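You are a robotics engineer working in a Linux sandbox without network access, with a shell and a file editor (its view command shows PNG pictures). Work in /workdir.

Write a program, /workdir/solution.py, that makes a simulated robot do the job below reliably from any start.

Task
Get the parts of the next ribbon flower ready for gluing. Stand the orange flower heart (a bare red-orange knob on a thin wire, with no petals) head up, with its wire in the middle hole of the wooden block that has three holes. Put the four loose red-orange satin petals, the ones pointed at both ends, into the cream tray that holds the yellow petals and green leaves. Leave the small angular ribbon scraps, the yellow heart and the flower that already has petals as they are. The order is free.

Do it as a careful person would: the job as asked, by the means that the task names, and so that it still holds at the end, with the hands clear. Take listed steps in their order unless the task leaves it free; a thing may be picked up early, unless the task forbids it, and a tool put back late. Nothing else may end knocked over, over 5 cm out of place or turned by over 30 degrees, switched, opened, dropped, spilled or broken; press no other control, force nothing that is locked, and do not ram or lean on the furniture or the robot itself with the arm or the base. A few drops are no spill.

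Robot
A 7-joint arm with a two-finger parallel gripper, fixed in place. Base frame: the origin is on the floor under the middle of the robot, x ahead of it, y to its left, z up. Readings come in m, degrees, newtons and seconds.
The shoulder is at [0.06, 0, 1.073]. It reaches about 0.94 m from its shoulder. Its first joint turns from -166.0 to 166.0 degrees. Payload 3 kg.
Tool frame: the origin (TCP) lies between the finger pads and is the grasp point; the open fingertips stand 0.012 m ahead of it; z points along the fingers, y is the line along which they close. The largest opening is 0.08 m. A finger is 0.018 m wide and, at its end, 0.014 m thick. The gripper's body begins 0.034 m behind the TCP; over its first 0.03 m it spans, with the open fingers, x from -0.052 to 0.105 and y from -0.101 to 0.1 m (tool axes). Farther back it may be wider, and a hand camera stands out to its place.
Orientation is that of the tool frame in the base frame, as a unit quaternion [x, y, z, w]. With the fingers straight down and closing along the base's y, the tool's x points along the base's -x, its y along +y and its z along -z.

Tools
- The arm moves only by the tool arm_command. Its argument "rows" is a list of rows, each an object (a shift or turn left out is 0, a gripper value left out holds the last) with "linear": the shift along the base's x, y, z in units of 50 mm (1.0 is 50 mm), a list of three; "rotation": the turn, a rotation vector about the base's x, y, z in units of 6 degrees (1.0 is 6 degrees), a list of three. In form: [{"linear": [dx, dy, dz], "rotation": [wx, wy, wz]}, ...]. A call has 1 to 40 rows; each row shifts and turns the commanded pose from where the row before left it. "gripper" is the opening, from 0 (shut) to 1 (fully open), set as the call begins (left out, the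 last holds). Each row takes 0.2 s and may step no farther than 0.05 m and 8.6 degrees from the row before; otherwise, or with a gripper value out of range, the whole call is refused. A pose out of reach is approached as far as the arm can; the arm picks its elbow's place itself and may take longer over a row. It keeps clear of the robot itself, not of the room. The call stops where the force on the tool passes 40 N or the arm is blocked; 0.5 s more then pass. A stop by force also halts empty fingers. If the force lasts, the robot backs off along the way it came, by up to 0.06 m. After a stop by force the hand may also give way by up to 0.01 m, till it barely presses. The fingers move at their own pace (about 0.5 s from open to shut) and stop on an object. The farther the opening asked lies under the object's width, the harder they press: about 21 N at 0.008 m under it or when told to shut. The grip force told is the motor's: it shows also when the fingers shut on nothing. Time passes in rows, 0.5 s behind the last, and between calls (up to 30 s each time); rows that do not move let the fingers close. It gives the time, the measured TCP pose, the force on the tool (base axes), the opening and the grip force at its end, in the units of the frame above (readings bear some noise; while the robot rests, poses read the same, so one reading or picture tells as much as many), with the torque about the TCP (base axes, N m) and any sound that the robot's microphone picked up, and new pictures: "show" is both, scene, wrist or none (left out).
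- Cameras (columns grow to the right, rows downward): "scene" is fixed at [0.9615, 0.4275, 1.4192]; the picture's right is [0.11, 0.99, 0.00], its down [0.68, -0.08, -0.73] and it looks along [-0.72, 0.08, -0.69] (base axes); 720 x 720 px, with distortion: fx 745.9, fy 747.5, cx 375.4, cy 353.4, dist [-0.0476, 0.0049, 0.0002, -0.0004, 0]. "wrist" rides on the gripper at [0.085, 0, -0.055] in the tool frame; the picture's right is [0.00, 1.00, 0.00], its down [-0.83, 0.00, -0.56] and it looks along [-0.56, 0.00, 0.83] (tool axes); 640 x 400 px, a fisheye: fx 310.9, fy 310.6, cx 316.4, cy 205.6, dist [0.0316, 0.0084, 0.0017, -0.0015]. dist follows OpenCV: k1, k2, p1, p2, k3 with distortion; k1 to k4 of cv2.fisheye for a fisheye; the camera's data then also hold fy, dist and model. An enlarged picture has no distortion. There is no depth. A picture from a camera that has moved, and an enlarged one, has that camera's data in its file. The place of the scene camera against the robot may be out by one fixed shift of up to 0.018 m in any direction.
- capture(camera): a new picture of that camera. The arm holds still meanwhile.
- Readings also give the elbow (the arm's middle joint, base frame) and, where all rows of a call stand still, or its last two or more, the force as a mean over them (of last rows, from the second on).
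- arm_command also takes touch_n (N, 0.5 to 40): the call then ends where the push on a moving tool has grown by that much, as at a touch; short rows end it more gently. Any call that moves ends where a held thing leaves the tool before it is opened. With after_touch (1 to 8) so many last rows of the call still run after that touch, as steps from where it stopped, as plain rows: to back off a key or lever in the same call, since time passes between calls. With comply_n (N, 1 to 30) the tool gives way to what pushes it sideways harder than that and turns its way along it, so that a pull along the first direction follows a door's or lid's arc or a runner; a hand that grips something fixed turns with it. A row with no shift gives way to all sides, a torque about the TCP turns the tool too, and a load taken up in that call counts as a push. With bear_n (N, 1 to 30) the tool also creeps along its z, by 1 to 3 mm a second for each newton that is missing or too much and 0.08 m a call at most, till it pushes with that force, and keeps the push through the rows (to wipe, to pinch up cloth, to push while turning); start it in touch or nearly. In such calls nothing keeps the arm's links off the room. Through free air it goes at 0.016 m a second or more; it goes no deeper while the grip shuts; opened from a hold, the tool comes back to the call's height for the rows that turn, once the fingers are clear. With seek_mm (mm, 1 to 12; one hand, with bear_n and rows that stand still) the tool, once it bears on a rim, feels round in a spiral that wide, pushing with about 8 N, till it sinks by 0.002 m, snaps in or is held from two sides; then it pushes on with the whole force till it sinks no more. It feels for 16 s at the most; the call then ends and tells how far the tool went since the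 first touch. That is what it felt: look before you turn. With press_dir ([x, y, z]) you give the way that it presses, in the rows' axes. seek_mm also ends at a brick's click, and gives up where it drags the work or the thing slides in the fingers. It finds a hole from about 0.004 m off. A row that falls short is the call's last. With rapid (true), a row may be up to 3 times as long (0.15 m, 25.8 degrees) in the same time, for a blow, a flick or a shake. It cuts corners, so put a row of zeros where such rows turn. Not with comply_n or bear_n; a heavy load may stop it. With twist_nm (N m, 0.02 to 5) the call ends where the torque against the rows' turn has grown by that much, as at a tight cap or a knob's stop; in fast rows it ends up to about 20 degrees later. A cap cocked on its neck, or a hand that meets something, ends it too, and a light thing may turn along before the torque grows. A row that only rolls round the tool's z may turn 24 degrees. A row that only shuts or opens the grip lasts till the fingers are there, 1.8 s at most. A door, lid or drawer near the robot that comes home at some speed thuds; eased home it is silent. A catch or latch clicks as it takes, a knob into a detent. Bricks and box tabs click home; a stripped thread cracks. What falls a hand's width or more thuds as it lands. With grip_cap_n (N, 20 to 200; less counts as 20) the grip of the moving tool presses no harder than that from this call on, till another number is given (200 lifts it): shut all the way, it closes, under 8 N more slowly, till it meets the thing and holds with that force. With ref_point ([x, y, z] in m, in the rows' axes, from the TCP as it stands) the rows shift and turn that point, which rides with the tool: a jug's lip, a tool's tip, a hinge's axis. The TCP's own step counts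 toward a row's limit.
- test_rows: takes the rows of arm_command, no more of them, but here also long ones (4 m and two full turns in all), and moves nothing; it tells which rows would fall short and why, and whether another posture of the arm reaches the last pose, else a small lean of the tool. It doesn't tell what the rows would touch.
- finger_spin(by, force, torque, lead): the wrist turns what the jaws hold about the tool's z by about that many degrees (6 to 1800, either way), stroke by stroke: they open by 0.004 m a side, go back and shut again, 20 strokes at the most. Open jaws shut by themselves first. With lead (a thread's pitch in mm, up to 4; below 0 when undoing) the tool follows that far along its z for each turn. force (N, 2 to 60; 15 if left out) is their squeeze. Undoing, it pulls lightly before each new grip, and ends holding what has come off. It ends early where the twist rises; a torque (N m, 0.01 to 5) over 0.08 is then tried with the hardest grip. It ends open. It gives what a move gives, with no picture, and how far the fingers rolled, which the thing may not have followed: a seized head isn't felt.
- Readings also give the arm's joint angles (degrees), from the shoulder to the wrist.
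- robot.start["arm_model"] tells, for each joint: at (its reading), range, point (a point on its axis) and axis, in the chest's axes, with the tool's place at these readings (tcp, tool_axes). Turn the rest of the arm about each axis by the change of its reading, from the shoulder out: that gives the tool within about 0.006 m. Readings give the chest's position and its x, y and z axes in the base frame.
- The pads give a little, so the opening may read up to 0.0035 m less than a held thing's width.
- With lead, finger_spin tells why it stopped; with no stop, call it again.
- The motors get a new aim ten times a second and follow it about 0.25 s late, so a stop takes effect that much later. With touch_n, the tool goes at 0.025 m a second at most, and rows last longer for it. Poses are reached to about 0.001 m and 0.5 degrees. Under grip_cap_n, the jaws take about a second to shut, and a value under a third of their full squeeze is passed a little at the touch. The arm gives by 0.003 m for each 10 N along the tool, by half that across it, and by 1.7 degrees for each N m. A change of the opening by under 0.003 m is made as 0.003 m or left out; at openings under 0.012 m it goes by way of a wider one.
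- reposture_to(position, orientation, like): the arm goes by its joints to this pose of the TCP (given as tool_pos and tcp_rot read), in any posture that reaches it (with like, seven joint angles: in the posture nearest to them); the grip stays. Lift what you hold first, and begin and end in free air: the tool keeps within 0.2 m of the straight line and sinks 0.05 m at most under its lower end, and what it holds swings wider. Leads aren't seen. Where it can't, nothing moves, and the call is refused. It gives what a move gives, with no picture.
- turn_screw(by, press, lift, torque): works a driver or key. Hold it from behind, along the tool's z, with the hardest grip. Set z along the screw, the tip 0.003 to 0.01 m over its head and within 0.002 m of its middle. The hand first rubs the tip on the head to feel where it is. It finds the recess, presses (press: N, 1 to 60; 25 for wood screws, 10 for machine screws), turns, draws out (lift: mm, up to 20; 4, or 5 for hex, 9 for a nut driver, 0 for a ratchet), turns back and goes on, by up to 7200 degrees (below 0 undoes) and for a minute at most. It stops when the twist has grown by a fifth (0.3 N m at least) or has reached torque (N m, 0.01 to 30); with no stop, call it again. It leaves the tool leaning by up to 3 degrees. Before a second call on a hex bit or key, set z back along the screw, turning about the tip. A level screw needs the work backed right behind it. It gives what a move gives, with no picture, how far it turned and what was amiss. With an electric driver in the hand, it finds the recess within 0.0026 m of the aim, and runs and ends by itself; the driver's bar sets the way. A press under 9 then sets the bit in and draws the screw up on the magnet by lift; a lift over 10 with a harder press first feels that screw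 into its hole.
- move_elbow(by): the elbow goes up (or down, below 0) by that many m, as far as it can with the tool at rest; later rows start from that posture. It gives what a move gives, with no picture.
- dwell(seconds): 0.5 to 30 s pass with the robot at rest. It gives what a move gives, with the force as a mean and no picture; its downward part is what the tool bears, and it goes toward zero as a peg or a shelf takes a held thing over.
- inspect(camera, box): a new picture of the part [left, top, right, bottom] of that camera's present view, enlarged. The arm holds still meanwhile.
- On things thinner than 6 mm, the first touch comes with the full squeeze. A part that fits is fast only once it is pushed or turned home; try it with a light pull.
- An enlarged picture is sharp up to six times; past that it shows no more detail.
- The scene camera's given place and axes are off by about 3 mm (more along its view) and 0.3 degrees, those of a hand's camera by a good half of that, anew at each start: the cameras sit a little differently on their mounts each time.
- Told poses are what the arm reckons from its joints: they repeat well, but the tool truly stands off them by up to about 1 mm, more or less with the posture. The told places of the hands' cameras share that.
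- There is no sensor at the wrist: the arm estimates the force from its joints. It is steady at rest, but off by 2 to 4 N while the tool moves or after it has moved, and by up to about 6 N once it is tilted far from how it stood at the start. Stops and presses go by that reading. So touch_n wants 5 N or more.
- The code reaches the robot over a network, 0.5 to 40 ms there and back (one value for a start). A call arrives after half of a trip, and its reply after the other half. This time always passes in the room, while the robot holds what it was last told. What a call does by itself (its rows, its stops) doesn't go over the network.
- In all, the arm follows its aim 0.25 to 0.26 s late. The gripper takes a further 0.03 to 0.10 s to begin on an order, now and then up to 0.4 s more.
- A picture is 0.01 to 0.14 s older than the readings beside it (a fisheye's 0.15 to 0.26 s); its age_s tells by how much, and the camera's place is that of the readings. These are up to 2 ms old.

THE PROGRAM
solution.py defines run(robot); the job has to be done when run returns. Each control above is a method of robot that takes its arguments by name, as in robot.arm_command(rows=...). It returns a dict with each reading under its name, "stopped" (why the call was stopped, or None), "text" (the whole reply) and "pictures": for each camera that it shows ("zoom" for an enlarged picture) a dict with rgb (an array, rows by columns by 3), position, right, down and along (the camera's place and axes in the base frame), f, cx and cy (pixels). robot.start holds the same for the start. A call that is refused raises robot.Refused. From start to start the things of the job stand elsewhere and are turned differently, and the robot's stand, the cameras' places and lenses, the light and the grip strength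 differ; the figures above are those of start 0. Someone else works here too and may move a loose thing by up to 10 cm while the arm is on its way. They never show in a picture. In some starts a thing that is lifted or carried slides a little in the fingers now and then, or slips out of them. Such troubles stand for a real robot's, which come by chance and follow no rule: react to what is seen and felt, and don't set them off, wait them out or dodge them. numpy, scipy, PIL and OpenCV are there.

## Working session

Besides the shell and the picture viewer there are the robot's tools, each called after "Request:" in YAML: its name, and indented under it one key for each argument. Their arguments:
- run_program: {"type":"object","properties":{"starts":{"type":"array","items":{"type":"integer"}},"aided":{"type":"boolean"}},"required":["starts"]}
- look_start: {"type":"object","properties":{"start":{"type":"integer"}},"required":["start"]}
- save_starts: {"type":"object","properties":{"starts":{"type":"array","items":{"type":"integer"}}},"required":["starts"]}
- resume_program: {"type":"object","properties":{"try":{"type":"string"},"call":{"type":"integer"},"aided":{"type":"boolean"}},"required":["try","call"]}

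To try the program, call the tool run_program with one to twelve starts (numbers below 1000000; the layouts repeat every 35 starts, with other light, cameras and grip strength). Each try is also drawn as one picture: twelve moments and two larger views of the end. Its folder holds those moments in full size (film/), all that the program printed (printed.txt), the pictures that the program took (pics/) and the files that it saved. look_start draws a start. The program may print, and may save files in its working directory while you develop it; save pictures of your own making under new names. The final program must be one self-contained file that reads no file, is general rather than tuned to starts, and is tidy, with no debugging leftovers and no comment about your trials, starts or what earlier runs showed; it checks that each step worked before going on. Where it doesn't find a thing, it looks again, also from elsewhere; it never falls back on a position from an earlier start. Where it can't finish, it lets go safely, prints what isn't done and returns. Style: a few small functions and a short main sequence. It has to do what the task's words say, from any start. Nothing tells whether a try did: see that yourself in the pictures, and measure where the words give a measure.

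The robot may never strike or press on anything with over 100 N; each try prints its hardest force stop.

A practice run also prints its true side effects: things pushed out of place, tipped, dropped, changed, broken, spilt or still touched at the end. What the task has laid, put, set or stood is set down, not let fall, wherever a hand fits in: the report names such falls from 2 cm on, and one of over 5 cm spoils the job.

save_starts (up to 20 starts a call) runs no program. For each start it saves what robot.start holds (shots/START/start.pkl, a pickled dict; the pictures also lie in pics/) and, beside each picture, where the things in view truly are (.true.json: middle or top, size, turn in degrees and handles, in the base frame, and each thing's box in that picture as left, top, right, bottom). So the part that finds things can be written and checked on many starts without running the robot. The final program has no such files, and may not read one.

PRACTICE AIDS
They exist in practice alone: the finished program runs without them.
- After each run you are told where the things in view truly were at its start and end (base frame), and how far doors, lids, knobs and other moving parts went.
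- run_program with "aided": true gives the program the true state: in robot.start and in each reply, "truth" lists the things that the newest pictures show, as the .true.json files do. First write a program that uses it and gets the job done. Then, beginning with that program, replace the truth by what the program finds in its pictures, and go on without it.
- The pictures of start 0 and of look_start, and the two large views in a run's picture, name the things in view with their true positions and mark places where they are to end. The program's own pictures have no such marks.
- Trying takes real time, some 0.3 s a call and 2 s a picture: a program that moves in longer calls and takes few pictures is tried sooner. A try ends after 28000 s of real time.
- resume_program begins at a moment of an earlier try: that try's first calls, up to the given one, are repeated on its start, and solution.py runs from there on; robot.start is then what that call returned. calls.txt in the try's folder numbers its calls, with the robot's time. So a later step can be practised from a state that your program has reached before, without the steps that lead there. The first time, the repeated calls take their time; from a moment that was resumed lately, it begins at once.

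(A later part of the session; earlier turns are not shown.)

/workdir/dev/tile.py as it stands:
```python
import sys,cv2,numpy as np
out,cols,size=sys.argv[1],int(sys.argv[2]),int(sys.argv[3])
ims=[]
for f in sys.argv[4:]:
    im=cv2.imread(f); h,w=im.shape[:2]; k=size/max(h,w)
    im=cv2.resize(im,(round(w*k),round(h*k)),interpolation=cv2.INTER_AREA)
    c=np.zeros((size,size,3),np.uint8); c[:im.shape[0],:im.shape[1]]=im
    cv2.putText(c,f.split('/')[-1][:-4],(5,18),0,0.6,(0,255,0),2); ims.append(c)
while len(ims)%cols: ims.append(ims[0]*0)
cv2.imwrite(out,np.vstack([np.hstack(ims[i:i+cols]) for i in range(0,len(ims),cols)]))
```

```bash
cd /workdir && cat src/p6_heart.py
```

```text
# ---------------------------------------------------------------- the heart

WIRE_OPENING = 0.018
HOVER = 0.009                                   # of the wire's tip over the block while aiming


def sight_heart(pic, guess, half=0.2):
    middle = guess.head + 0.07 * guess.wire
    return find_heart(View(pic, middle, half, 0.0006), guess)


def measure_heart(bench):
    """The lying heart in space, from two wrist views; also gives the second picture."""
    arm = bench.arm
    for attempt in range(4):
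        if attempt in (1, 2):
            bench.survey()
        if attempt == 3:
            bench.heart = next(filter(None, map(find_heart, bench.sweep(TABLE + 0.012, 0.0008))), None)
        guess, sights = bench.heart, []
        for offset in (-0.04, 0.04) if guess else ():
            middle, across = guess.head + 0.055 * guess.wire, unit(np.cross(UP, guess.wire))
            aim = middle + across * (offset + (arm.drawn_in(middle) - middle) @ across)
            pic = arm.look_at(aim, 0.19, [turned(level(guess.wire), a) for a in (180, 0, 205, 25, 155, -25)])
            seen = sight_heart(pic, guess)
            if seen is None:
                break
            sights.append((pic["position"], seen))
        if len(sights) < 2:
            continue
        normals = [unit(np.cross(seen.head - eye, seen.wire)) for eye, seen in sights]
        wire = unit(np.cross(*normals))
        wire *= np.sign(wire @ guess.wire)
        heads = [on_plane(eye, seen.head, other_eye, normal)
                 for (eye, seen), (other_eye, _), normal in zip(sights, sights[::-1], normals[::-1])]
        heart = Heart(np.mean(heads, axis=0), wire)
        log("heart", heart, "gap", (heads[0] - heads[1]) * 1e3, "angle", np.degrees(np.arccos(abs(normals[0] @ normals[1]))))  #DEV
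        lying = abs(wire[2]) < 0.5 and TABLE - 0.004 < wire_points(heart)[:, 2].min() < BLOCK_TOP + 0.02
        if lying and np.linalg.norm(heads[0] - heads[1]) < 0.015:
            bench.heart = heart
            return heart, pic
    raise Missing("the heart is not to be seen")


def plan_grasp(bench, heart, view):
    """The best grasp of the wire: TCP, orientation, and whether it serves to stand the heart up."""
    things = view.things() & (view.room(view.red) > 0.002)
    things[things] = distance_to_heart(view.points[things], heart) > 0.0065
    things, petals, options = view.room(things), view.room(view.red), []
    for distance, side, lean in itertools.product((0.034, 0.042, 0.052, 0.062, 0.08, 0.095, 0.11, 0.125),
                                                  (-1, 1), (8, 0, 16, -8, 22)):
        rot = hand_down(side * heart.wire, lean)
        point = heart.head + distance * heart.wire
        pos = point - rot[:, 2] * (FINGERTIP - 0.008)
        marks = pos + finger_marks(WIRE_OPENING) @ rot.T
        pos[2] += max(0, TABLE + 0.0025 - marks[:, 2].min())
        room = min(view.at(things, marks, 1).min(), bench.block.gap(marks).min(),
                   bench.tray.gap(marks).min() if bench.tray else 1)
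        serves = side < 0 and distance < 0.07 and rot[:, 2] @ heart.wire > -0.1 and rot[:, 2] @ heart.wire < 0.5
        cost = (3 * (not serves) + 15 * distance + abs(lean) / 20 + 2000 * max(0, 0.004 - room)
                + np.mean(view.at(petals, marks, 1) == 0))
        options.append((cost, pos, rot, serves))
    for cost, pos, rot, serves in sorted(options, key=lambda option: option[0]):
        if bench.arm.can_work_at(pos, rot):
            log("grasp", pos, "cost %.2f" % cost, "serves", serves, "dist", np.linalg.norm(pos - heart.head), "lean", np.degrees(np.arccos(-rot[2, 2])))  #DEV
            return pos, rot, serves
    raise Trouble("the heart is out of reach")


def note_grip(arm, heart):
    """Keep where the heart sits in the tool frame."""
    arm.held = Heart((heart.head - arm.pos) @ arm.rot, heart.wire @ arm.rot)


def held_heart(arm):
    return Heart(arm.pos + arm.rot @ arm.held.head, arm.rot @ arm.held.wire)


def holds_heart(arm):
    """Whether the fingers are kept apart by something as thin as the wire."""
    log("opening", arm.opening)  #DEV
    return 0.0005 < arm.opening < 0.005


def grasp_heart(bench, heart, pos, rot):
    """Pinch the wire at the planned pose and lift the heart."""
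    arm = bench.arm
    above = hover(pos, rot)
    arm.grip(WIRE_OPENING)
    arm.travel(above, rot)
    arm.settle(above, rot)
    pic, point = arm.wrist_picture(), heart.head + heart.wire * ((pos - heart.head) @ heart.wire)
    view = View(pic, point, 0.15, 0.0005, (heart.wire, unit(np.cross(UP, heart.wire))))
    head, wire = trace_wire(view, view.darkness(0.007), *heart)
    shown = view.at(view.darkness(0.007), head + np.linspace(0.02, 0.15, 60)[:, None] * wire, np.nan, 1)
    offset = (on_plane(head, head + wire, point, heart.wire) - point) @ rot[:, 1]
    log("hover", "offset %.4f" % offset, "shown", np.mean(shown[np.isfinite(shown)] > 0.25))  #DEV
    if abs(offset) > 0.005 or np.mean(shown[np.isfinite(shown)] > 0.25) < 0.4:
        raise Trouble("the heart is no longer where it was")
    if not arm.lower_to(pos + offset * rot[:, 1], rot):
        raise Trouble("a finger touched down beside the wire")
    snap(arm)  #DEV
    arm.grip(0)
    arm.taken_from = arm.pos + UP * 0.001, rot
    note_grip(arm, Heart(heart.head + rot[:, 1] * ((arm.pos - point) @ rot[:, 1]), heart.wire))
    arm.rise(above[2])
    snap(arm)  #DEV
    if not holds_heart(arm):
        raise Trouble("the wire was not caught")


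def free_berths(bench):
    """Ways to lay the heart on bare table behind the block, where the good grasp reaches it."""
    arm, block = bench.arm, bench.block
    middle = at_height(block.centre + 0.19 * block.axes[1] + 0.08 * block.axes[0], TABLE + 0.005)
    view = View(arm.look_at(middle, 0.3), middle, 0.35, 0.001)
    ahead = (view.points - view.eye) @ arm.rot
    taken = view.things() | ~view.seen | (ahead[..., 0] < -1.05 * ahead[..., 2])
    for box in filter(None, (bench.tray, *arm.obstacles.values())):
        taken |= box.gap(view.points, 2) < 0.005
    room, berths = view.room(taken), []
    for along, back, angle in grid(np.arange(-0.16, 0.33, 0.02), np.arange(0.06, 0.31, 0.02), range(0, 360, 20)):
        head = at_height(block.centre + along * block.axes[0] + back * block.axes[1], TABLE + HEAD_RADIUS)
        heart = Heart(head, turned(X, angle))
        points = wire_points(heart)
        margin = (view.at(room, points) - np.r_[[0.03] * 6, [0.012] * 12]).min()
        if margin > -0.005 and ((points - block.centre) @ block.axes[1]).min() > 0:
            berths.append((min(margin, 0.025), heart))
    log("berths", len(berths))  #DEV
    return berths


def lay_heart(bench, berths):
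    """Lay the held heart down on the best berth that this grasp and the next can reach."""
    arm, now = bench.arm, held_heart(bench.arm)

    def cost(berth):
        margin, heart = berth
        return -40 * margin + np.linalg.norm(heart.head - now.head) - 0.15 * heart.wire @ now.wire

    for _, heart in sorted(berths, key=cost):
        rot = frame(UP, heart.wire) @ frame(UP, now.wire).T @ arm.rot
        pos = heart.head - rot @ arm.held.head
        lowest = min((pos + finger_marks(WIRE_OPENING) @ rot.T)[:, 2].min(), (pos + wire_points(arm.held) @ rot.T)[:, 2].min())
        pos[2] += max(0.001, TABLE + 0.002 - lowest)
        regrasp = at_height(heart.head + 0.04 * heart.wire, TRAVEL), hand_down(-heart.wire)
        if arm.can_work_at(pos, rot) and arm.posture(*regrasp, working=True) is not None:
            break
    else:
        raise Trouble("there is no room to lay the heart down")
    log("lay", heart)  #DEV
    arm.travel(hover(pos, rot), rot)
    if not holds_heart(arm):
        raise Trouble("the heart slipped out")
    arm.lower_to(pos, rot)
    arm.release(WIRE_OPENING)
    arm.rise()
    bench.heart = heart


def take_heart(bench, to_stand):
    """Grasp the heart; True if it is held so that it can be stood up, else it is laid on bare table."""
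    heart, pic = measure_heart(bench)
    view = View(pic, heart.head + 0.07 * heart.wire, 0.14, 0.0006)
    pos, rot, serves = plan_grasp(bench, heart, view)
    berths = None if serves and to_stand else free_berths(bench)
    grasp_heart(bench, heart, pos, rot)
    if berths is not None:
        lay_heart(bench, berths)
    return berths is None


def upright(arm, heading):
    """The orientation that holds the wire plumb with the fingers pointing along heading."""
    return frame(-UP, heading) @ frame(arm.held.wire, UP).T


def over_hole(arm, hole, heading, height):
    """The pose with the wire plumb and its tip at height over the hole."""
    rot = upright(arm, heading)
    return hole + UP * height - rot @ (arm.held.head + WIRE * arm.held.wire), rot


def choose_heading(arm, hole):
    """The way for the fingers to point so that the scene camera sees the wire from the side."""
    eye = arm.scene["position"] + arm.scene_shift
    out, to_eye = unit(level(hole - arm.joints.points[0])), unit(level(eye - hole))
    sights = np.vstack([np.linspace(p, p + 0.5 * unit(eye - p), 40)
                        for p in (hole, hole + UP * 0.09, hole + UP * (WIRE + 0.03))])
    options = []
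    for angle in (*range(-115, -34, 10), *range(35, 116, 10)):
        heading = turned(out, angle)
        postures = [arm.posture(*over_hole(arm, hole, heading, height), working=True)
                    for height in (0.04, -HOLE_DEPTH)]
        if all(q is not None for q in postures):
            middles, radii = arm.joints.balls(postures[0], np.empty((0, 4)))
            free = (np.linalg.norm(sights[:, None] - middles, axis=-1) - radii).min()
            aspect = np.degrees(np.arccos(heading @ to_eye))
            options.append((abs(aspect - 60) / 15 + abs(abs(angle) - 65) / 25 + 300 * max(0, 0.012 - free), angle, aspect, free))
    if not options:
        raise Trouble("the hole cannot be reached")
    log("heading", min(options))  #DEV
    return turned(out, min(options)[1])


def look_at_wire(bench, hole, confirmed):
    """Measure the held heart, its tip and the middle hole; the wire may hide a confirmed hole."""
    arm = bench.arm
    guess = held_heart(arm)
    middle = (hole + guess.head) / 2
    pic = arm.scene_picture(middle, 0.135)
    view = View(pic, on_plane(middle, middle + arm.rot[:, 1], arm.pos, arm.rot[:, 1]), 0.16, 0.0003,
                (arm.rot[:, 0], arm.rot[:, 2]))
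    heart = find_heart(view, guess, 45)
    tip = heart and find_tip(view, heart)
    holes = find_holes(View(pic, hole, 0.19, 0.0004))
    log("wire", heart, "tip", tip, "len", tip is not None and np.linalg.norm(tip - heart.head), "hole", holes is not None and holes[1])  #DEV
    if holes is None:
        holes = bench.scene_holes(hole, 0.22)
    if tip is None or holes is None and not confirmed:
        raise Trouble("the wire or the hole is not to be seen")
    if holes is not None:
        bench.note_block(holes)
    return heart, tip - heart.wire * WIRE_RADIUS, at_height(bench.block.centre, BLOCK_TOP)


def stands_in_hole(bench):
    """Whether the scene camera shows the head over the middle hole and the wire deep in it."""
    arm, hole = bench.arm, at_height(bench.block.centre, BLOCK_TOP)
    guess = Heart(hole + UP * (WIRE - HOLE_DEPTH), -UP)
    pic = arm.scene_picture(hole + UP * 0.07, 0.12)
    across = unit(np.cross(UP, pic["position"] - hole))
    heart = find_heart(View(pic, hole + UP * 0.07, 0.12, 0.0003, (across, UP)), guess, 12)
    if heart is None:
        return False
    miss = np.linalg.norm(np.cross(hole - heart.head, heart.wire))
    log("standing", heart, "miss %.4f" % miss, "out %.4f" % np.linalg.norm(hole - heart.head))  #DEV
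    return miss < 0.004 and np.linalg.norm(hole - heart.head) < WIRE - HOLE_DEPTH / 2


def insert_heart(bench):
    """Turn the held heart upright and feed its wire into the middle hole."""
    arm, hole = bench.arm, at_height(bench.block.centre, BLOCK_TOP)
    arm.obstacles.pop("heart", None)
    heading = choose_heading(arm, hole)
    arm.travel(*over_hole(arm, hole, heading, 0.035))
    felt = None                                 # the tip's height under the TCP, once it has touched wood
    for looks in range(14):
        if not holds_heart(arm):
            raise Trouble("the heart slipped out")
        heart, tip, hole = look_at_wire(bench, hole, confirmed=looks > 0)
        if felt is not None and abs(arm.pos[2] - felt - tip[2]) < 0.005:
            tip = on_plane(arm.scene["position"] + arm.scene_shift, tip, UP * (arm.pos[2] - felt), UP)
        note_grip(arm, Heart(tip - WIRE * heart.wire, heart.wire))
        miss, plumb = np.linalg.norm(level(tip - hole)), heart.wire[2] < -np.cos(np.radians(1.5))
        log("aim miss", (tip - hole) * 1e3, "tilt", np.degrees(np.arccos(-heart.wire[2])))  #DEV
        if not plumb or miss > 0.003 or abs(tip[2] - hole[2] - HOVER) > 0.004:
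            arm.settle(*over_hole(arm, hole, heading, HOVER if miss < 0.03 else 0.035))
            continue
        arm.settle(arm.pos + level(hole - tip), arm.rot)
        start, height = arm.aim[0], (held_heart(arm).head + WIRE * held_heart(arm).wire - hole)[2]
        above = arm.pos[2]
        arm.straight(start - UP * (height + HOLE_DEPTH + 0.003), step=0.0015, touch_n=6)
        depth = above - arm.pos[2] - height
        log("depth %.4f" % depth)  #DEV
        if depth > HOLE_DEPTH - 0.012 and stands_in_hole(bench):
            return
        felt = arm.pos[2] - BLOCK_TOP if depth < 0.005 else felt
        arm.straight(start, step=0.005)
    raise Trouble("the wire does not go into the hole")


def leave_heart(bench):
    """Open the fingers and back away from the standing heart."""
    arm, hole = bench.arm, at_height(bench.block.centre, BLOCK_TOP)
    arm.release(0.04)
    arm.straight(arm.aim[0] - 0.06 * unit(level(arm.rot[:, 2])), step=0.01)
    arm.obstacles["heart"] = Box(hole + UP * 0.075, X, (0.03, 0.03, 0.085))
    bench.heart = None


def stand_heart(bench):
    """Stand the heart in the middle hole, after laying it aside if its grasp needs that."""
    troubled = False
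    for _ in range(5):
        try:
            if troubled:
                troubled = False
                bench.locate_block()
            if take_heart(bench, to_stand=True):
                insert_heart(bench)
                leave_heart(bench)
                return
        except Trouble as trouble:
            recover(bench, trouble)
            troubled = True
            if isinstance(trouble, Missing):
                return


def clear_heart_from_petals(bench):
    """Lay the heart aside if it lies on or by the loose petals."""
    for _ in range(3):
        room = 0.045 if len(bench.leads) >= PETALS else 0.09        # it may hide a petal
        if not (bench.heart and any(distance_to_heart(lead, bench.heart) < room for lead in bench.leads)):
            return
        try:
            take_heart(bench, to_stand=False)
            bench.survey()
            return
        except Trouble as trouble:
            recover(bench, trouble)
```

Request:
run_program:
  starts: [118,77,78,93,92,103]

```text
start 118: the program ran to its end; ended at 294 s after 201 calls; force stops 0; side effects: none; picture: runs/021_start118/film.png
truly, at the start (base frame, m): flower heart middle [0.394, 0.563, 0.775], turned -141.0 degrees; centre flower stand hole top [0.29, 0.403, 0.772], turned 45.0 degrees; ribbon petal middle [0.584, 0.548, 0.761], its own corners [[0.596, 0.552, 0.76], [0.579, 0.556, 0.761], [0.573, 0.546, 0.761], [0.593, 0.54, 0.761]], 100% lying open; petal tray top [0.493, 0.448, 0.764], turned -160.0 degrees; ribbon petal middle [0.56, 0.615, 0.762], its own corners [[0.549, 0.611, 0.762], [0.555, 0.607, 0.762], [0.579, 0.606, 0.76], [0.549, 0.628, 0.76]], 100% lying open; ribbon petal middle [0.54, 0.556, 0.762], its own corners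 [[0.531, 0.564, 0.761], [0.538, 0.546, 0.762], [0.549, 0.552, 0.761], [0.543, 0.566, 0.761]], 100% lying open; ribbon petal middle [0.586, 0.582, 0.761], its own corners [[0.595, 0.588, 0.762], [0.581, 0.593, 0.761], [0.575, 0.578, 0.76], [0.588, 0.573, 0.76]], 100% lying open; ribbon petal middle [0.485, 0.394, 0.766], its own corners [[0.476, 0.387, 0.766], [0.496, 0.386, 0.765], [0.497, 0.399, 0.765], [0.473, 0.402, 0.764]], 100% lying open; ribbon petal middle [0.541, 0.407, 0.766], its own corners [[0.542, 0.418, 0.765], [0.528, 0.403, 0.765], [0.537, 0.395, 0.765], [0.554, 0.412, 0.764]], 100% lying open; ribbon petal middle [0.471, 0.426, 0.766], its own corners [[0.474, 0.437, 0.766], [0.457, 0.426, 0.765], [0.463, 0.415, 0.765], [0.484, 0.426, 0.765]], 100% lying open; flower stand middle [0.29, 0.403, 0.785], turned 45.0 degrees; ribbon offcut middle [0.724, 0.232, 0.761], its own corners [[0.706, 0.228, 0.762], [0.724, 0.218, 0.762], [0.737, 0.239, 0.761], [0.73, 0.243, 0.761]], 100% lying open; petal tray middle [0.493, 0.448, 0.768], turned -160.0 degrees; ribbon petal middle [0.516, 0.446, 0.766], its own corners [[0.509, 0.434, 0.765], [0.529, 0.448, 0.765], [0.522, 0.459, 0.765], [0.505, 0.447, 0.765]], 100% lying open; sponge middle [0.76, 0.152, 0.776]; ribbon leaf middle [0.443, 0.482, 0.766], its own corners [[0.431, 0.492, 0.765], [0.444, 0.465, 0.765], [0.456, 0.472, 0.765], [0.443, 0.498, 0.765]], 100% lying open
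truly, at the end (base frame, m): flower heart middle [0.292, 0.401, 0.864], turned -40.0 degrees; centre flower stand hole top [0.29, 0.403, 0.772], turned 45.0 degrees; ribbon petal middle [0.512, 0.409, 0.768], its own corners [[0.521, 0.416, 0.766], [0.504, 0.41, 0.766], [0.504, 0.402, 0.766], [0.523, 0.41, 0.766]], 75% lying open; petal tray top [0.494, 0.448, 0.764], turned -161.0 degrees; ribbon petal middle [0.479, 0.455, 0.768], its own corners [[0.47, 0.458, 0.765], [0.474, 0.451, 0.765], [0.491, 0.437, 0.767], [0.476, 0.472, 0.768]], 98% lying open; ribbon petal middle [0.536, 0.436, 0.767], its own corners [[0.548, 0.432, 0.768], [0.529, 0.431, 0.767], [0.53, 0.438, 0.77], [0.544, 0.44, 0.77]], 90% lying open; ribbon petal middle [0.51, 0.468, 0.768], its own corners [[0.519, 0.466, 0.766], [0.512, 0.479, 0.765], [0.499, 0.474, 0.767], [0.507, 0.462, 0.765]], 92% lying open; ribbon petal middle [0.485, 0.394, 0.766], its own corners [[0.476, 0.388, 0.766], [0.497, 0.386, 0.765], [0.498, 0.399, 0.765], [0.474, 0.402, 0.764]], 100% lying open; ribbon petal middle [0.542, 0.407, 0.766], its own corners [[0.542, 0.418, 0.765], [0.528, 0.403, 0.765], [0.538, 0.395, 0.765], [0.555, 0.411, 0.764]], 100% lying open; ribbon petal middle [0.472, 0.427, 0.766], its own corners [[0.476, 0.438, 0.766], [0.458, 0.427, 0.765], [0.464, 0.416, 0.765], [0.485, 0.427, 0.765]], 100% lying open; flower stand middle [0.29, 0.403, 0.785], turned 45.0 degrees; ribbon offcut middle [0.724, 0.232, 0.761], its own corners [[0.706, 0.228, 0.762], [0.724, 0.218, 0.762], [0.737, 0.239, 0.761], [0.73, 0.243, 0.761]], 100% lying open; petal tray middle [0.494, 0.448, 0.768], turned -161.0 degrees; ribbon petal middle [0.517, 0.446, 0.766], its own corners [[0.511, 0.434, 0.765], [0.53, 0.448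, 0.765], [0.524, 0.459, 0.765], [0.506, 0.448, 0.765]], 100% lying open; sponge middle [0.76, 0.152, 0.776]; ribbon leaf middle [0.445, 0.483, 0.766], its own corners [[0.433, 0.493, 0.765], [0.445, 0.466, 0.765], [0.458, 0.473, 0.765], [0.445, 0.499, 0.765]], 100% lying open

start 77: the program ran to its end; ended at 435 s after 255 calls; force stops 0; side effects: none; picture: runs/021_start77/film.png
truly, at the start (base frame, m): flower heart middle [0.361, 0.676, 0.775], turned -146.0 degrees; centre flower stand hole top [0.255, 0.509, 0.772], turned 45.0 degrees; ribbon petal middle [0.549, 0.654, 0.761], its own corners [[0.561, 0.658, 0.76], [0.543, 0.662, 0.761], [0.538, 0.652, 0.761], [0.557, 0.646, 0.761]], 100% lying open; petal tray top [0.449, 0.551, 0.764], turned -166.0 degrees; ribbon petal middle [0.524, 0.721, 0.762], its own corners [[0.513, 0.717, 0.762], [0.52, 0.713, 0.762], [0.543, 0.712, 0.76], [0.514, 0.734, 0.76]], 100% lying open; ribbon petal middle [0.505, 0.662, 0.762], its own corners [[0.496, 0.67, 0.761], [0.503, 0.652, 0.762], [0.513, 0.658, 0.761], [0.507, 0.672, 0.761]], 100% lying open; ribbon petal middle [0.551, 0.688, 0.761], its own corners [[0.56, 0.694, 0.762], [0.546, 0.699, 0.761], [0.539, 0.684, 0.76], [0.552, 0.679, 0.76]], 100% lying open; flower stand middle [0.255, 0.509, 0.785], turned 45.0 degrees; ribbon petal middle [0.435, 0.498, 0.766], its own corners [[0.426, 0.492, 0.766], [0.446, 0.489, 0.765], [0.448, 0.502, 0.765], [0.425, 0.507, 0.764]], 100% lying open; ribbon petal middle [0.425, 0.532, 0.766], its own corners [[0.43, 0.542, 0.766], [0.411, 0.533, 0.765], [0.416, 0.521, 0.765], [0.438, 0.53, 0.765]], 100% lying open; ribbon leaf middle [0.403, 0.59, 0.766], its own corners [[0.392, 0.601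, 0.765], [0.402, 0.574, 0.765], [0.415, 0.579, 0.765], [0.405, 0.606, 0.765]], 100% lying open
truly, at the end (base frame, m): flower heart middle [0.258, 0.511, 0.864], turned 46.0 degrees; centre flower stand hole top [0.255, 0.509, 0.772], turned 45.0 degrees; ribbon petal middle [0.465, 0.508, 0.767], its own corners [[0.475, 0.514, 0.766], [0.457, 0.513, 0.765], [0.455, 0.504, 0.766], [0.476, 0.505, 0.766]], 94% lying open; petal tray top [0.45, 0.551, 0.764], turned -167.0 degrees; ribbon petal middle [0.416, 0.558, 0.768], its own corners [[0.423, 0.564, 0.764], [0.416, 0.565, 0.765], [0.394, 0.559, 0.768], [0.43, 0.549, 0.768]], 100% lying open; ribbon petal middle [0.439, 0.568, 0.767], its own corners [[0.434, 0.579, 0.765], [0.435, 0.56, 0.765], [0.443, 0.561, 0.765], [0.443, 0.576, 0.765]], 93% lying open; ribbon petal middle [0.469, 0.571, 0.768], its own corners [[0.479, 0.569, 0.766], [0.471, 0.582, 0.765], [0.458, 0.576, 0.767], [0.466, 0.564, 0.765]], 98% lying open; flower stand middle [0.255, 0.509, 0.785], turned 45.0 degrees; ribbon petal middle [0.436, 0.498, 0.766], its own corners [[0.426, 0.493, 0.766], [0.446, 0.489, 0.765], [0.448, 0.502, 0.765], [0.425, 0.507, 0.764]], 100% lying open; ribbon petal middle [0.425, 0.532, 0.766], its own corners [[0.43, 0.542, 0.766], [0.412, 0.533, 0.766], [0.416, 0.521, 0.764], [0.439, 0.53, 0.765]], 100% lying open

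start 78: the program ran to its end; ended at 309 s after 187 calls; force stops 0; side effects: none; picture: runs/021_start78/film.png
truly, at the start (base frame, m): flower heart middle [0.742, -0.015, 0.775], turned -170.0 degrees; centre flower stand hole top [0.54, 0.08, 0.772], turned 0.0 degrees; ribbon petal middle [0.851, -0.026, 0.761], its own corners [[0.862, -0.031, 0.76], [0.853, -0.016, 0.761], [0.841, -0.02, 0.761], [0.851, -0.037, 0.761]], 100% lying open; petal tray top [0.772, -0.165, 0.764], turned 170.0 degrees; ribbon petal middle [0.881, 0.04, 0.762], its own corners [[0.87, 0.044, 0.762], [0.872, 0.036, 0.762], [0.888, 0.019, 0.76], [0.882, 0.056, 0.76]], 100% lying open; ribbon petal middle [0.825, 0.011, 0.762], its own corners [[0.824, 0.023, 0.761], [0.817, 0.006, 0.762], [0.828, 0.003, 0.761], [0.834, 0.016, 0.761]], 100% lying open; ribbon petal middle [0.876, -0.003, 0.761], its own corners [[0.886, -0.005, 0.762], [0.88, 0.008, 0.761], [0.865, 0.003, 0.76], [0.87, -0.011, 0.76]], 100% lying open; flower stand middle [0.54, 0.08, 0.785], turned 0.0 degrees; ribbon leaf middle [0.746, -0.111, 0.766], its own corners [[0.74, -0.096, 0.765], [0.738, -0.125, 0.765], [0.752, -0.126, 0.765], [0.754, -0.096, 0.765]], 100% lying open; ribbon petal middle [0.742, -0.173, 0.766], its own corners [[0.751, -0.166, 0.766], [0.73, -0.166, 0.766], [0.73, -0.179, 0.764], [0.754, -0.18, 0.764]], 100% lying open; ribbon petal middle [0.738, -0.208, 0.766], its own corners [[0.727, -0.209, 0.766], [0.744, -0.221, 0.765], [0.751, -0.21, 0.765], [0.732, -0.195, 0.764]], 100% lying open
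truly, at the end (base frame, m): flower heart middle [0.547, 0.078, 0.864], turned -6.0 degrees; centre flower stand hole top [0.54, 0.08, 0.772], turned 0.0 degrees; ribbon petal middle [0.764, -0.197, 0.768], its own corners [[0.764, -0.209, 0.766], [0.771, -0.193, 0.766], [0.765, -0.187, 0.766], [0.756, -0.205, 0.766]], 83% lying open; petal tray top [0.772, -0.165, 0.764], turned 170.0 degrees; ribbon petal middle [0.738, -0.153, 0.768], its own corners [[0.728, -0.157, 0.765], [0.736, -0.16, 0.765], [0.759, -0.16, 0.767], [0.726, -0.142, 0.769]], 98% lying open; ribbon petal middle [0.763, -0.154, 0.767], its own corners [[0.757, -0.144, 0.765], [0.761, -0.162, 0.765], [0.769, -0.16, 0.765], [0.766, -0.145, 0.765]], 95% lying open; ribbon petal middle [0.793, -0.162, 0.767], its own corners [[0.784, -0.166, 0.769], [0.789, -0.151, 0.768], [0.802, -0.154, 0.769], [0.798, -0.167, 0.772]], 96% lying open; flower stand middle [0.54, 0.08, 0.785], turned 0.0 degrees; ribbon leaf middle [0.746, -0.111, 0.766], its own corners [[0.74, -0.096, 0.765], [0.738, -0.125, 0.765], [0.752, -0.126, 0.765], [0.754, -0.096, 0.765]], 100% lying open; ribbon petal middle [0.742, -0.173, 0.766], its own corners [[0.751, -0.166, 0.766], [0.73, -0.166, 0.766], [0.73, -0.179, 0.764], [0.754, -0.18, 0.764]], 100% lying open; ribbon petal middle [0.738, -0.208, 0.766], its own corners [[0.727, -0.209, 0.766], [0.744, -0.221, 0.765], [0.751, -0.21, 0.765], [0.732, -0.195, 0.764]], 100% lying open
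truly, parts that move: lamp head turns from 0 (shut) to 55 (open) degrees: 0 at the start, 0 to 0 on the way, 0 at the end

start 93: the program ran to its end; ended at 324 s after 194 calls; force stops 0; side effects: none; picture: runs/021_start93/film.png
truly, at the start (base frame, m): flower heart middle [0.721, -0.178, 0.775], turned 7.0 degrees; centre flower stand hole top [0.54, 0.08, 0.772], turned 0.0 degrees; ribbon petal middle [0.851, -0.026, 0.761], its own corners [[0.862, -0.031, 0.76], [0.853, -0.016, 0.761], [0.841, -0.02, 0.761], [0.851, -0.037, 0.761]], 100% lying open; petal tray top [0.7, -0.026, 0.764], turned -13.0 degrees; ribbon petal middle [0.881, 0.04, 0.762], its own corners [[0.87, 0.044, 0.762], [0.872, 0.036, 0.762], [0.888, 0.019, 0.76], [0.882, 0.056, 0.76]], 100% lying open; ribbon petal middle [0.825, 0.011, 0.762], its own corners [[0.824, 0.023, 0.761], [0.817, 0.006, 0.762], [0.828, 0.003, 0.761], [0.834, 0.016, 0.761]], 100% lying open; ribbon petal middle [0.876, -0.003, 0.761], its own corners [[0.886, -0.005, 0.762], [0.88, 0.008, 0.761], [0.865, 0.003, 0.76], [0.87, -0.011, 0.76]], 100% lying open; sponge middle [0.695, -0.43, 0.776]; ribbon offcut middle [0.726, -0.348, 0.761], its own corners [[0.71, -0.338, 0.762], [0.716, -0.358, 0.762], [0.74, -0.353, 0.761], [0.738, -0.345, 0.761]], 100% lying open
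truly, at the end (base frame, m): flower heart middle [0.541, 0.083, 0.864], turned -88.0 degrees; centre flower stand hole top [0.54, 0.08, 0.772], turned 0.0 degrees; ribbon petal middle [0.706, 0.016, 0.768], its own corners [[0.717, 0.02, 0.766], [0.699, 0.022, 0.765], [0.696, 0.014, 0.766], [0.716, 0.011, 0.767]], 86% lying open; petal tray top [0.7, -0.026, 0.764], turned -13.0 degrees; ribbon petal middle [0.678, 0.008, 0.769], its own corners [[0.669, 0.007, 0.765], [0.675, 0.002, 0.765], [0.697, -0.003, 0.768], [0.669, 0.021, 0.769]], 90% lying open; ribbon petal middle [0.707, -0.04, 0.767], its own corners [[0.705, -0.029, 0.765], [0.702, -0.047, 0.765], [0.71, -0.048, 0.766], [0.712, -0.033, 0.765]], 86% lying open; ribbon petal middle [0.674, -0.041, 0.769], its own corners [[0.677, -0.05, 0.767], [0.683, -0.036, 0.765], [0.673, -0.029, 0.767], [0.667, -0.042, 0.765]], 90% lying open; sponge middle [0.695, -0.43, 0.776]

start 92: the program ran to its end; ended at 283 s after 187 calls; force stops 0; side effects: none; picture: runs/021_start92/film.png
truly, at the start (base frame, m): flower heart middle [0.733, 0.415, 0.775], turned 75.0 degrees; centre flower stand hole top [0.255, 0.438, 0.772], turned 45.0 degrees; ribbon petal middle [0.549, 0.583, 0.761], its own corners [[0.561, 0.587, 0.76], [0.543, 0.592, 0.761], [0.538, 0.581, 0.761], [0.557, 0.575, 0.761]], 100% lying open; petal tray top [0.584, 0.453, 0.764], turned 55.0 degrees; ribbon petal middle [0.524, 0.651, 0.762], its own corners [[0.513, 0.647, 0.762], [0.52, 0.642, 0.762], [0.543, 0.642, 0.76], [0.514, 0.664, 0.76]], 100% lying open; ribbon petal middle [0.505, 0.591, 0.762], its own corners [[0.496, 0.599, 0.761], [0.503, 0.582, 0.762], [0.513, 0.588, 0.761], [0.507, 0.601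, 0.761]], 100% lying open; ribbon petal middle [0.551, 0.617, 0.761], its own corners [[0.56, 0.623, 0.762], [0.546, 0.628, 0.761], [0.539, 0.613, 0.76], [0.552, 0.608, 0.76]], 100% lying open; ribbon offcut middle [0.689, 0.267, 0.761], its own corners [[0.671, 0.263, 0.762], [0.688, 0.253, 0.762], [0.702, 0.274, 0.761], [0.695, 0.278, 0.761]], 100% lying open; ribbon leaf middle [0.604, 0.395, 0.766], its own corners [[0.619, 0.39, 0.764], [0.598, 0.411, 0.765], [0.588, 0.4, 0.767], [0.61, 0.38, 0.765]], 100% lying open; sponge middle [0.725, 0.187, 0.776]; flower stand middle [0.255, 0.438, 0.785], turned 45.0 degrees; ribbon petal middle [0.564, 0.441, 0.766], its own corners [[0.563, 0.454, 0.765], [0.555, 0.432, 0.765], [0.566, 0.427, 0.765], [0.574, 0.446, 0.765]], 100% lying open; ribbon petal middle [0.521, 0.458, 0.766], its own corners [[0.527, 0.449, 0.765], [0.53, 0.469, 0.765], [0.517, 0.471, 0.765], [0.513, 0.447, 0.764]], 100% lying open; ribbon leaf middle [0.624, 0.424, 0.766], its own corners [[0.64, 0.421, 0.765], [0.616, 0.439, 0.765], [0.607, 0.426, 0.765], [0.631, 0.409, 0.765]], 100% lying open; petal tray middle [0.584, 0.453, 0.768], turned 55.0 degrees
truly, at the end (base frame, m): flower heart middle [0.25, 0.437, 0.864], turned -164.0 degrees; centre flower stand hole top [0.255, 0.438, 0.772], turned 45.0 degrees; ribbon petal middle [0.585, 0.423, 0.768], its own corners [[0.597, 0.421, 0.766], [0.582, 0.431, 0.766], [0.575, 0.425, 0.766], [0.592, 0.414, 0.766]], 87% lying open; petal tray top [0.584, 0.452, 0.764], turned 54.0 degrees; ribbon petal middle [0.546, 0.463, 0.768], its own corners [[0.537, 0.459, 0.765], [0.545, 0.456, 0.765], [0.567, 0.458, 0.767], [0.533, 0.472, 0.768]], 98% lying open; ribbon petal middle [0.601, 0.453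, 0.767], its own corners [[0.59, 0.456, 0.765], [0.606, 0.446, 0.765], [0.609, 0.453, 0.765], [0.596, 0.461, 0.765]], 88% lying open; ribbon petal middle [0.544, 0.438, 0.768], its own corners [[0.546, 0.447, 0.766], [0.534, 0.438, 0.765], [0.54, 0.427, 0.767], [0.551, 0.435, 0.764]], 92% lying open; ribbon offcut middle [0.689, 0.267, 0.761], its own corners [[0.671, 0.263, 0.762], [0.688, 0.253, 0.762], [0.702, 0.274, 0.761], [0.695, 0.278, 0.761]], 100% lying open; ribbon leaf middle [0.603, 0.395, 0.766], its own corners [[0.618, 0.39, 0.764], [0.597, 0.41, 0.765], [0.588, 0.4, 0.767], [0.609, 0.38, 0.765]], 100% lying open; sponge middle [0.725, 0.187, 0.776]; flower stand middle [0.255, 0.438, 0.785], turned 45.0 degrees; ribbon petal middle [0.564, 0.44, 0.766], its own corners [[0.563, 0.454, 0.765], [0.555, 0.431, 0.765], [0.566, 0.427, 0.765], [0.574, 0.446, 0.765]], 100% lying open; ribbon petal middle [0.521, 0.458, 0.766], its own corners [[0.527, 0.449, 0.765], [0.53, 0.469, 0.765], [0.517, 0.471, 0.765], [0.513, 0.447, 0.764]], 100% lying open; ribbon leaf middle [0.623, 0.423, 0.766], its own corners [[0.64, 0.421, 0.765], [0.616, 0.439, 0.765], [0.607, 0.426, 0.765], [0.631, 0.409, 0.765]], 100% lying open; petal tray middle [0.584, 0.452, 0.768], turned 54.0 degrees
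truly, parts that move: lamp head turns from 0 (shut) to 55 (open) degrees: 0 at the start, 0 to 0 on the way, 0 at the end

start 103: the program ran to its end; ended at 47 s after 23 calls; force stops 0; side effects: none; picture: runs/021_start103/film.png
truly, at the start (base frame, m): flower heart middle [0.701, 0.296, 0.779], turned 39.0 degrees; centre flower stand hole top [0.184, 0.438, 0.772], turned 45.0 degrees; ribbon petal middle [0.478, 0.584, 0.761], its own corners [[0.49, 0.588, 0.76], [0.472, 0.592, 0.761], [0.467, 0.581, 0.761], [0.487, 0.575, 0.761]], 100% lying open; petal tray top [0.576, 0.384, 0.764], turned 33.0 degrees; ribbon petal middle [0.453, 0.651, 0.762], its own corners [[0.442, 0.647, 0.762], [0.449, 0.642, 0.762], [0.472, 0.642, 0.76], [0.443, 0.664, 0.76]], 100% lying open; ribbon petal middle [0.434, 0.591, 0.762], its own corners [[0.425, 0.599, 0.761], [0.432, 0.582, 0.762], [0.442, 0.588, 0.761], [0.436, 0.601, 0.761]], 100% lying open; ribbon petal middle [0.48, 0.618, 0.761], its own corners [[0.489, 0.623, 0.762], [0.475, 0.628, 0.761], [0.468, 0.614, 0.76], [0.481, 0.608, 0.76]], 100% lying open; ribbon leaf middle [0.574, 0.324, 0.766], its own corners [[0.587, 0.314, 0.764], [0.574, 0.34, 0.765], [0.561, 0.334, 0.767], [0.574, 0.307, 0.765]], 100% lying open; ribbon petal middle [0.554, 0.38, 0.766], its own corners [[0.557, 0.393, 0.765], [0.541, 0.375, 0.765], [0.55, 0.367, 0.765], [0.565, 0.381, 0.765]], 100% lying open; ribbon offcut middle [0.618, 0.267, 0.761], its own corners [[0.6, 0.263, 0.762], [0.617, 0.253, 0.762], [0.631, 0.274, 0.761], [0.624, 0.278, 0.761]], 100% lying open; ribbon leaf middle [0.603, 0.343, 0.766], its own corners [[0.617, 0.335, 0.765], [0.601, 0.36, 0.765], [0.588, 0.352, 0.765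], [0.605, 0.327, 0.765]], 100% lying open; ribbon petal middle [0.52, 0.412, 0.766], its own corners [[0.522, 0.401, 0.765], [0.531, 0.419, 0.765], [0.52, 0.425, 0.765], [0.508, 0.404, 0.764]], 100% lying open; sponge middle [0.654, 0.188, 0.776]; petal tray middle [0.576, 0.384, 0.768], turned 33.0 degrees; ribbon leaf middle [0.632, 0.363, 0.766], its own corners [[0.647, 0.356, 0.765], [0.628, 0.379, 0.765], [0.617, 0.369, 0.765], [0.636, 0.347, 0.765]], 100% lying open; ribbon petal middle [0.592, 0.411, 0.766], its own corners [[0.591, 0.399, 0.766], [0.606, 0.414, 0.765], [0.597, 0.423, 0.765], [0.579, 0.407, 0.765]], 100% lying open
truly, at the end (base frame, m): flower heart middle [0.701, 0.296, 0.779], turned 39.0 degrees; centre flower stand hole top [0.184, 0.438, 0.772], turned 45.0 degrees; ribbon petal middle [0.478, 0.584, 0.761], its own corners [[0.49, 0.588, 0.76], [0.472, 0.592, 0.761], [0.467, 0.581, 0.761], [0.487, 0.575, 0.761]], 100% lying open; petal tray top [0.576, 0.384, 0.764], turned 33.0 degrees; ribbon petal middle [0.453, 0.651, 0.762], its own corners [[0.442, 0.647, 0.762], [0.449, 0.642, 0.762], [0.472, 0.642, 0.76], [0.443, 0.664, 0.76]], 100% lying open; ribbon petal middle [0.434, 0.591, 0.762], its own corners [[0.425, 0.599, 0.761], [0.432, 0.582, 0.762], [0.442, 0.588, 0.761], [0.436, 0.601, 0.761]], 100% lying open; ribbon petal middle [0.48, 0.618, 0.761], its own corners [[0.489, 0.623, 0.762], [0.475, 0.628, 0.761], [0.468, 0.614, 0.76], [0.481, 0.608, 0.76]], 100% lying open; flower stand middle [0.184, 0.438, 0.785], turned 45.0 degrees; flower heart middle [0.154, 0.717, 0.766], turned 45.0 degrees; ribbon petal middle [0.52, 0.412, 0.766], its own corners [[0.522, 0.401, 0.765], [0.531, 0.419, 0.765], [0.52, 0.425, 0.765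], [0.508, 0.404, 0.764]], 100% lying open; ribbon offcut middle [0.117, 0.816, 0.761], its own corners [[0.108, 0.832, 0.762], [0.105, 0.817, 0.762], [0.128, 0.806, 0.761], [0.129, 0.812, 0.761]], 100% lying open; ribbon petal middle [0.554, 0.38, 0.766], its own corners [[0.557, 0.393, 0.765], [0.541, 0.375, 0.765], [0.55, 0.367, 0.765], [0.565, 0.381, 0.765]], 100% lying open; lamp head middle [0.371, 0.777, 1.133], turned to 0.0 degrees (shut 0.0, open 55.0); ribbon petal middle [0.571, 0.438, 0.766], its own corners [[0.578, 0.447, 0.766], [0.558, 0.444, 0.765], [0.56, 0.431, 0.765], [0.584, 0.434, 0.764]], 100% lying open
truly, parts that move: lamp head turns from 0 (shut) to 55 (open) degrees: 0 at the start, 0 to 0 on the way, 0 at the end
Looking again: the block's holes are not to be seen
Looking again: the block's holes are not to be seen
Looking again: the block's holes are not to be seen
Looking again: the block's holes are not to be seen
Not done: the block was not found, so nothing was moved.
```

```bash
cd /workdir && grep -H -E "PRINT|LEANT|stopped|RESULT" runs/021_*/log.txt; cat runs/021_start103/log.txt | head -30; ls runs/021_start103/pics; cat dev/off.py; python3 dev/tile.py /tmp/t.png 2 640 $(ls runs/021_start103/pics/*.png | head -6)
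```

```text
runs/021_start103/log.txt:PRINT Looking again: the block's holes are not to be seen
runs/021_start103/log.txt:PRINT Looking again: the block's holes are not to be seen
runs/021_start103/log.txt:PRINT Looking again: the block's holes are not to be seen
runs/021_start103/log.txt:PRINT Looking again: the block's holes are not to be seen
runs/021_start103/log.txt:PRINT Not done: the block was not found, so nothing was moved.
runs/021_start118/log.txt:stopped stopped in row 33: the force on the tool changed by as much as was asked; the commanded pose now lies on the row's line, as far along as the tool got [1.7, -0.5, 4.8]
runs/021_start118/log.txt:RESULT 4 True
runs/021_start77/log.txt:stopped stopped in row 33: the force on the tool changed by as much as was asked; the commanded pose now lies on the row's line, as far along as the tool got [1.7, 0.9, -0.6]
runs/021_start77/log.txt:RESULT 4 True
runs/021_start78/log.txt:stopped stopped in row 33: the force on the tool changed by as much as was asked; the commanded pose now lies on the row's line, as far along as the tool got [0.7, -0.3, 0.6]
runs/021_start78/log.txt:RESULT 4 True
runs/021_start92/log.txt:stopped stopped in row 34: the force on the tool changed by as much as was asked; the commanded pose now lies on the row's line, as far along as the tool got [2.2, -3.6, -1.8]
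runs/021_start92/log.txt:RESULT 4 True
runs/021_start93/log.txt:stopped stopped in row 12: the force on the tool changed by as much as was asked; the commanded pose now lies on the row's line, as far along as the tool got [1.9, -1.0, 3.5]
runs/021_start93/log.txt:stopped stopped in row 33: the force on the tool changed by as much as was asked; the commanded pose now lies on the row's line, as far along as the tool got [-0.3, -1.7, 2.6]
runs/021_start93/log.txt:RESULT 4 True
travel [0.1625 0.4445 0.945 ] h None (0, 1) q [ 77.  -4.  -0. 144.  -0.  40. -58.]
PRINT Looking again: the block's holes are not to be seen
travel [0.4544 0.2397 1.0509] h None (0, 1) q [ 31. -13.   0. 137.  -0.  57.  31.]
travel [0.1626 0.4445 0.945 ] h None (0, 1) q [ 77.  -4.  -0. 144.  -0.  40. -58.]
PRINT Looking again: the block's holes are not to be seen
travel [0.4544 0.2397 1.0509] h None (0, 1) q [ 31. -13.   0. 137.  -0.  57.  31.]
travel [0.1626 0.4445 0.945 ] h None (0, 1) q [ 77.  -4.  -0. 144.  -0.  40. -58.]
PRINT Looking again: the block's holes are not to be seen
travel [0.4544 0.2397 1.0509] h None (0, 1) q [ 31. -13.   0. 137.  -0.  57.  31.]
travel [0.1626 0.4445 0.945 ] h None (0, 1) q [ 77.  -4.  -0. 144.  -0.  40. -58.]
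PRINT Looking again: the block's holes are not to be seen
PRINT Not done: the block was not found, so nothing was moved.
000_scene.json
000_scene.png
000_wrist.json
000_wrist.png
001_scene.json
001_scene.png
002_zoom.json
002_zoom.png
005_wrist.json
005_wrist.png
009_scene.json
009_scene.png
010_zoom.json
010_zoom.png
013_wrist.json
013_wrist.png
017_scene.json
017_scene.png
018_zoom.json
018_zoom.png
021_wrist.json
021_wrist.png
025_scene.json
025_scene.png
026_zoom.json
026_zoom.png
029_wrist.json
029_wrist.png
import sys,json,pickle,glob
for f in sorted(glob.glob('/workdir/src/p*.py')): exec(open(f).read())
np.set_printoptions(precision=4, suppress=True, linewidth=200)
def log(*a): print(*a)
def pic(run,name):
    d=json.load(open(f'/workdir/runs/{run}/pics/{name}.json'))
    d={k:(np.array(v) if isinstance(v,list) else v) for k,v in d.items()}
    d['rgb']=cv2.imread(f'/workdir/runs/{run}/pics/{name}.png')[...,::-1].copy(); return d
def fake(s):
    class R: start=pickle.load(open(f'/workdir/shots/{s%35}/start.pkl','rb'))
    return Bench(Arm(R))
def rgbview(p,v):
    px=project(p,v.points).astype(np.float32)
    return cv2.remap(np.ascontiguousarray(p['rgb']),px[...,0],px[...,1],cv2.INTER_LINEAR)[...,::-1].copy()
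```

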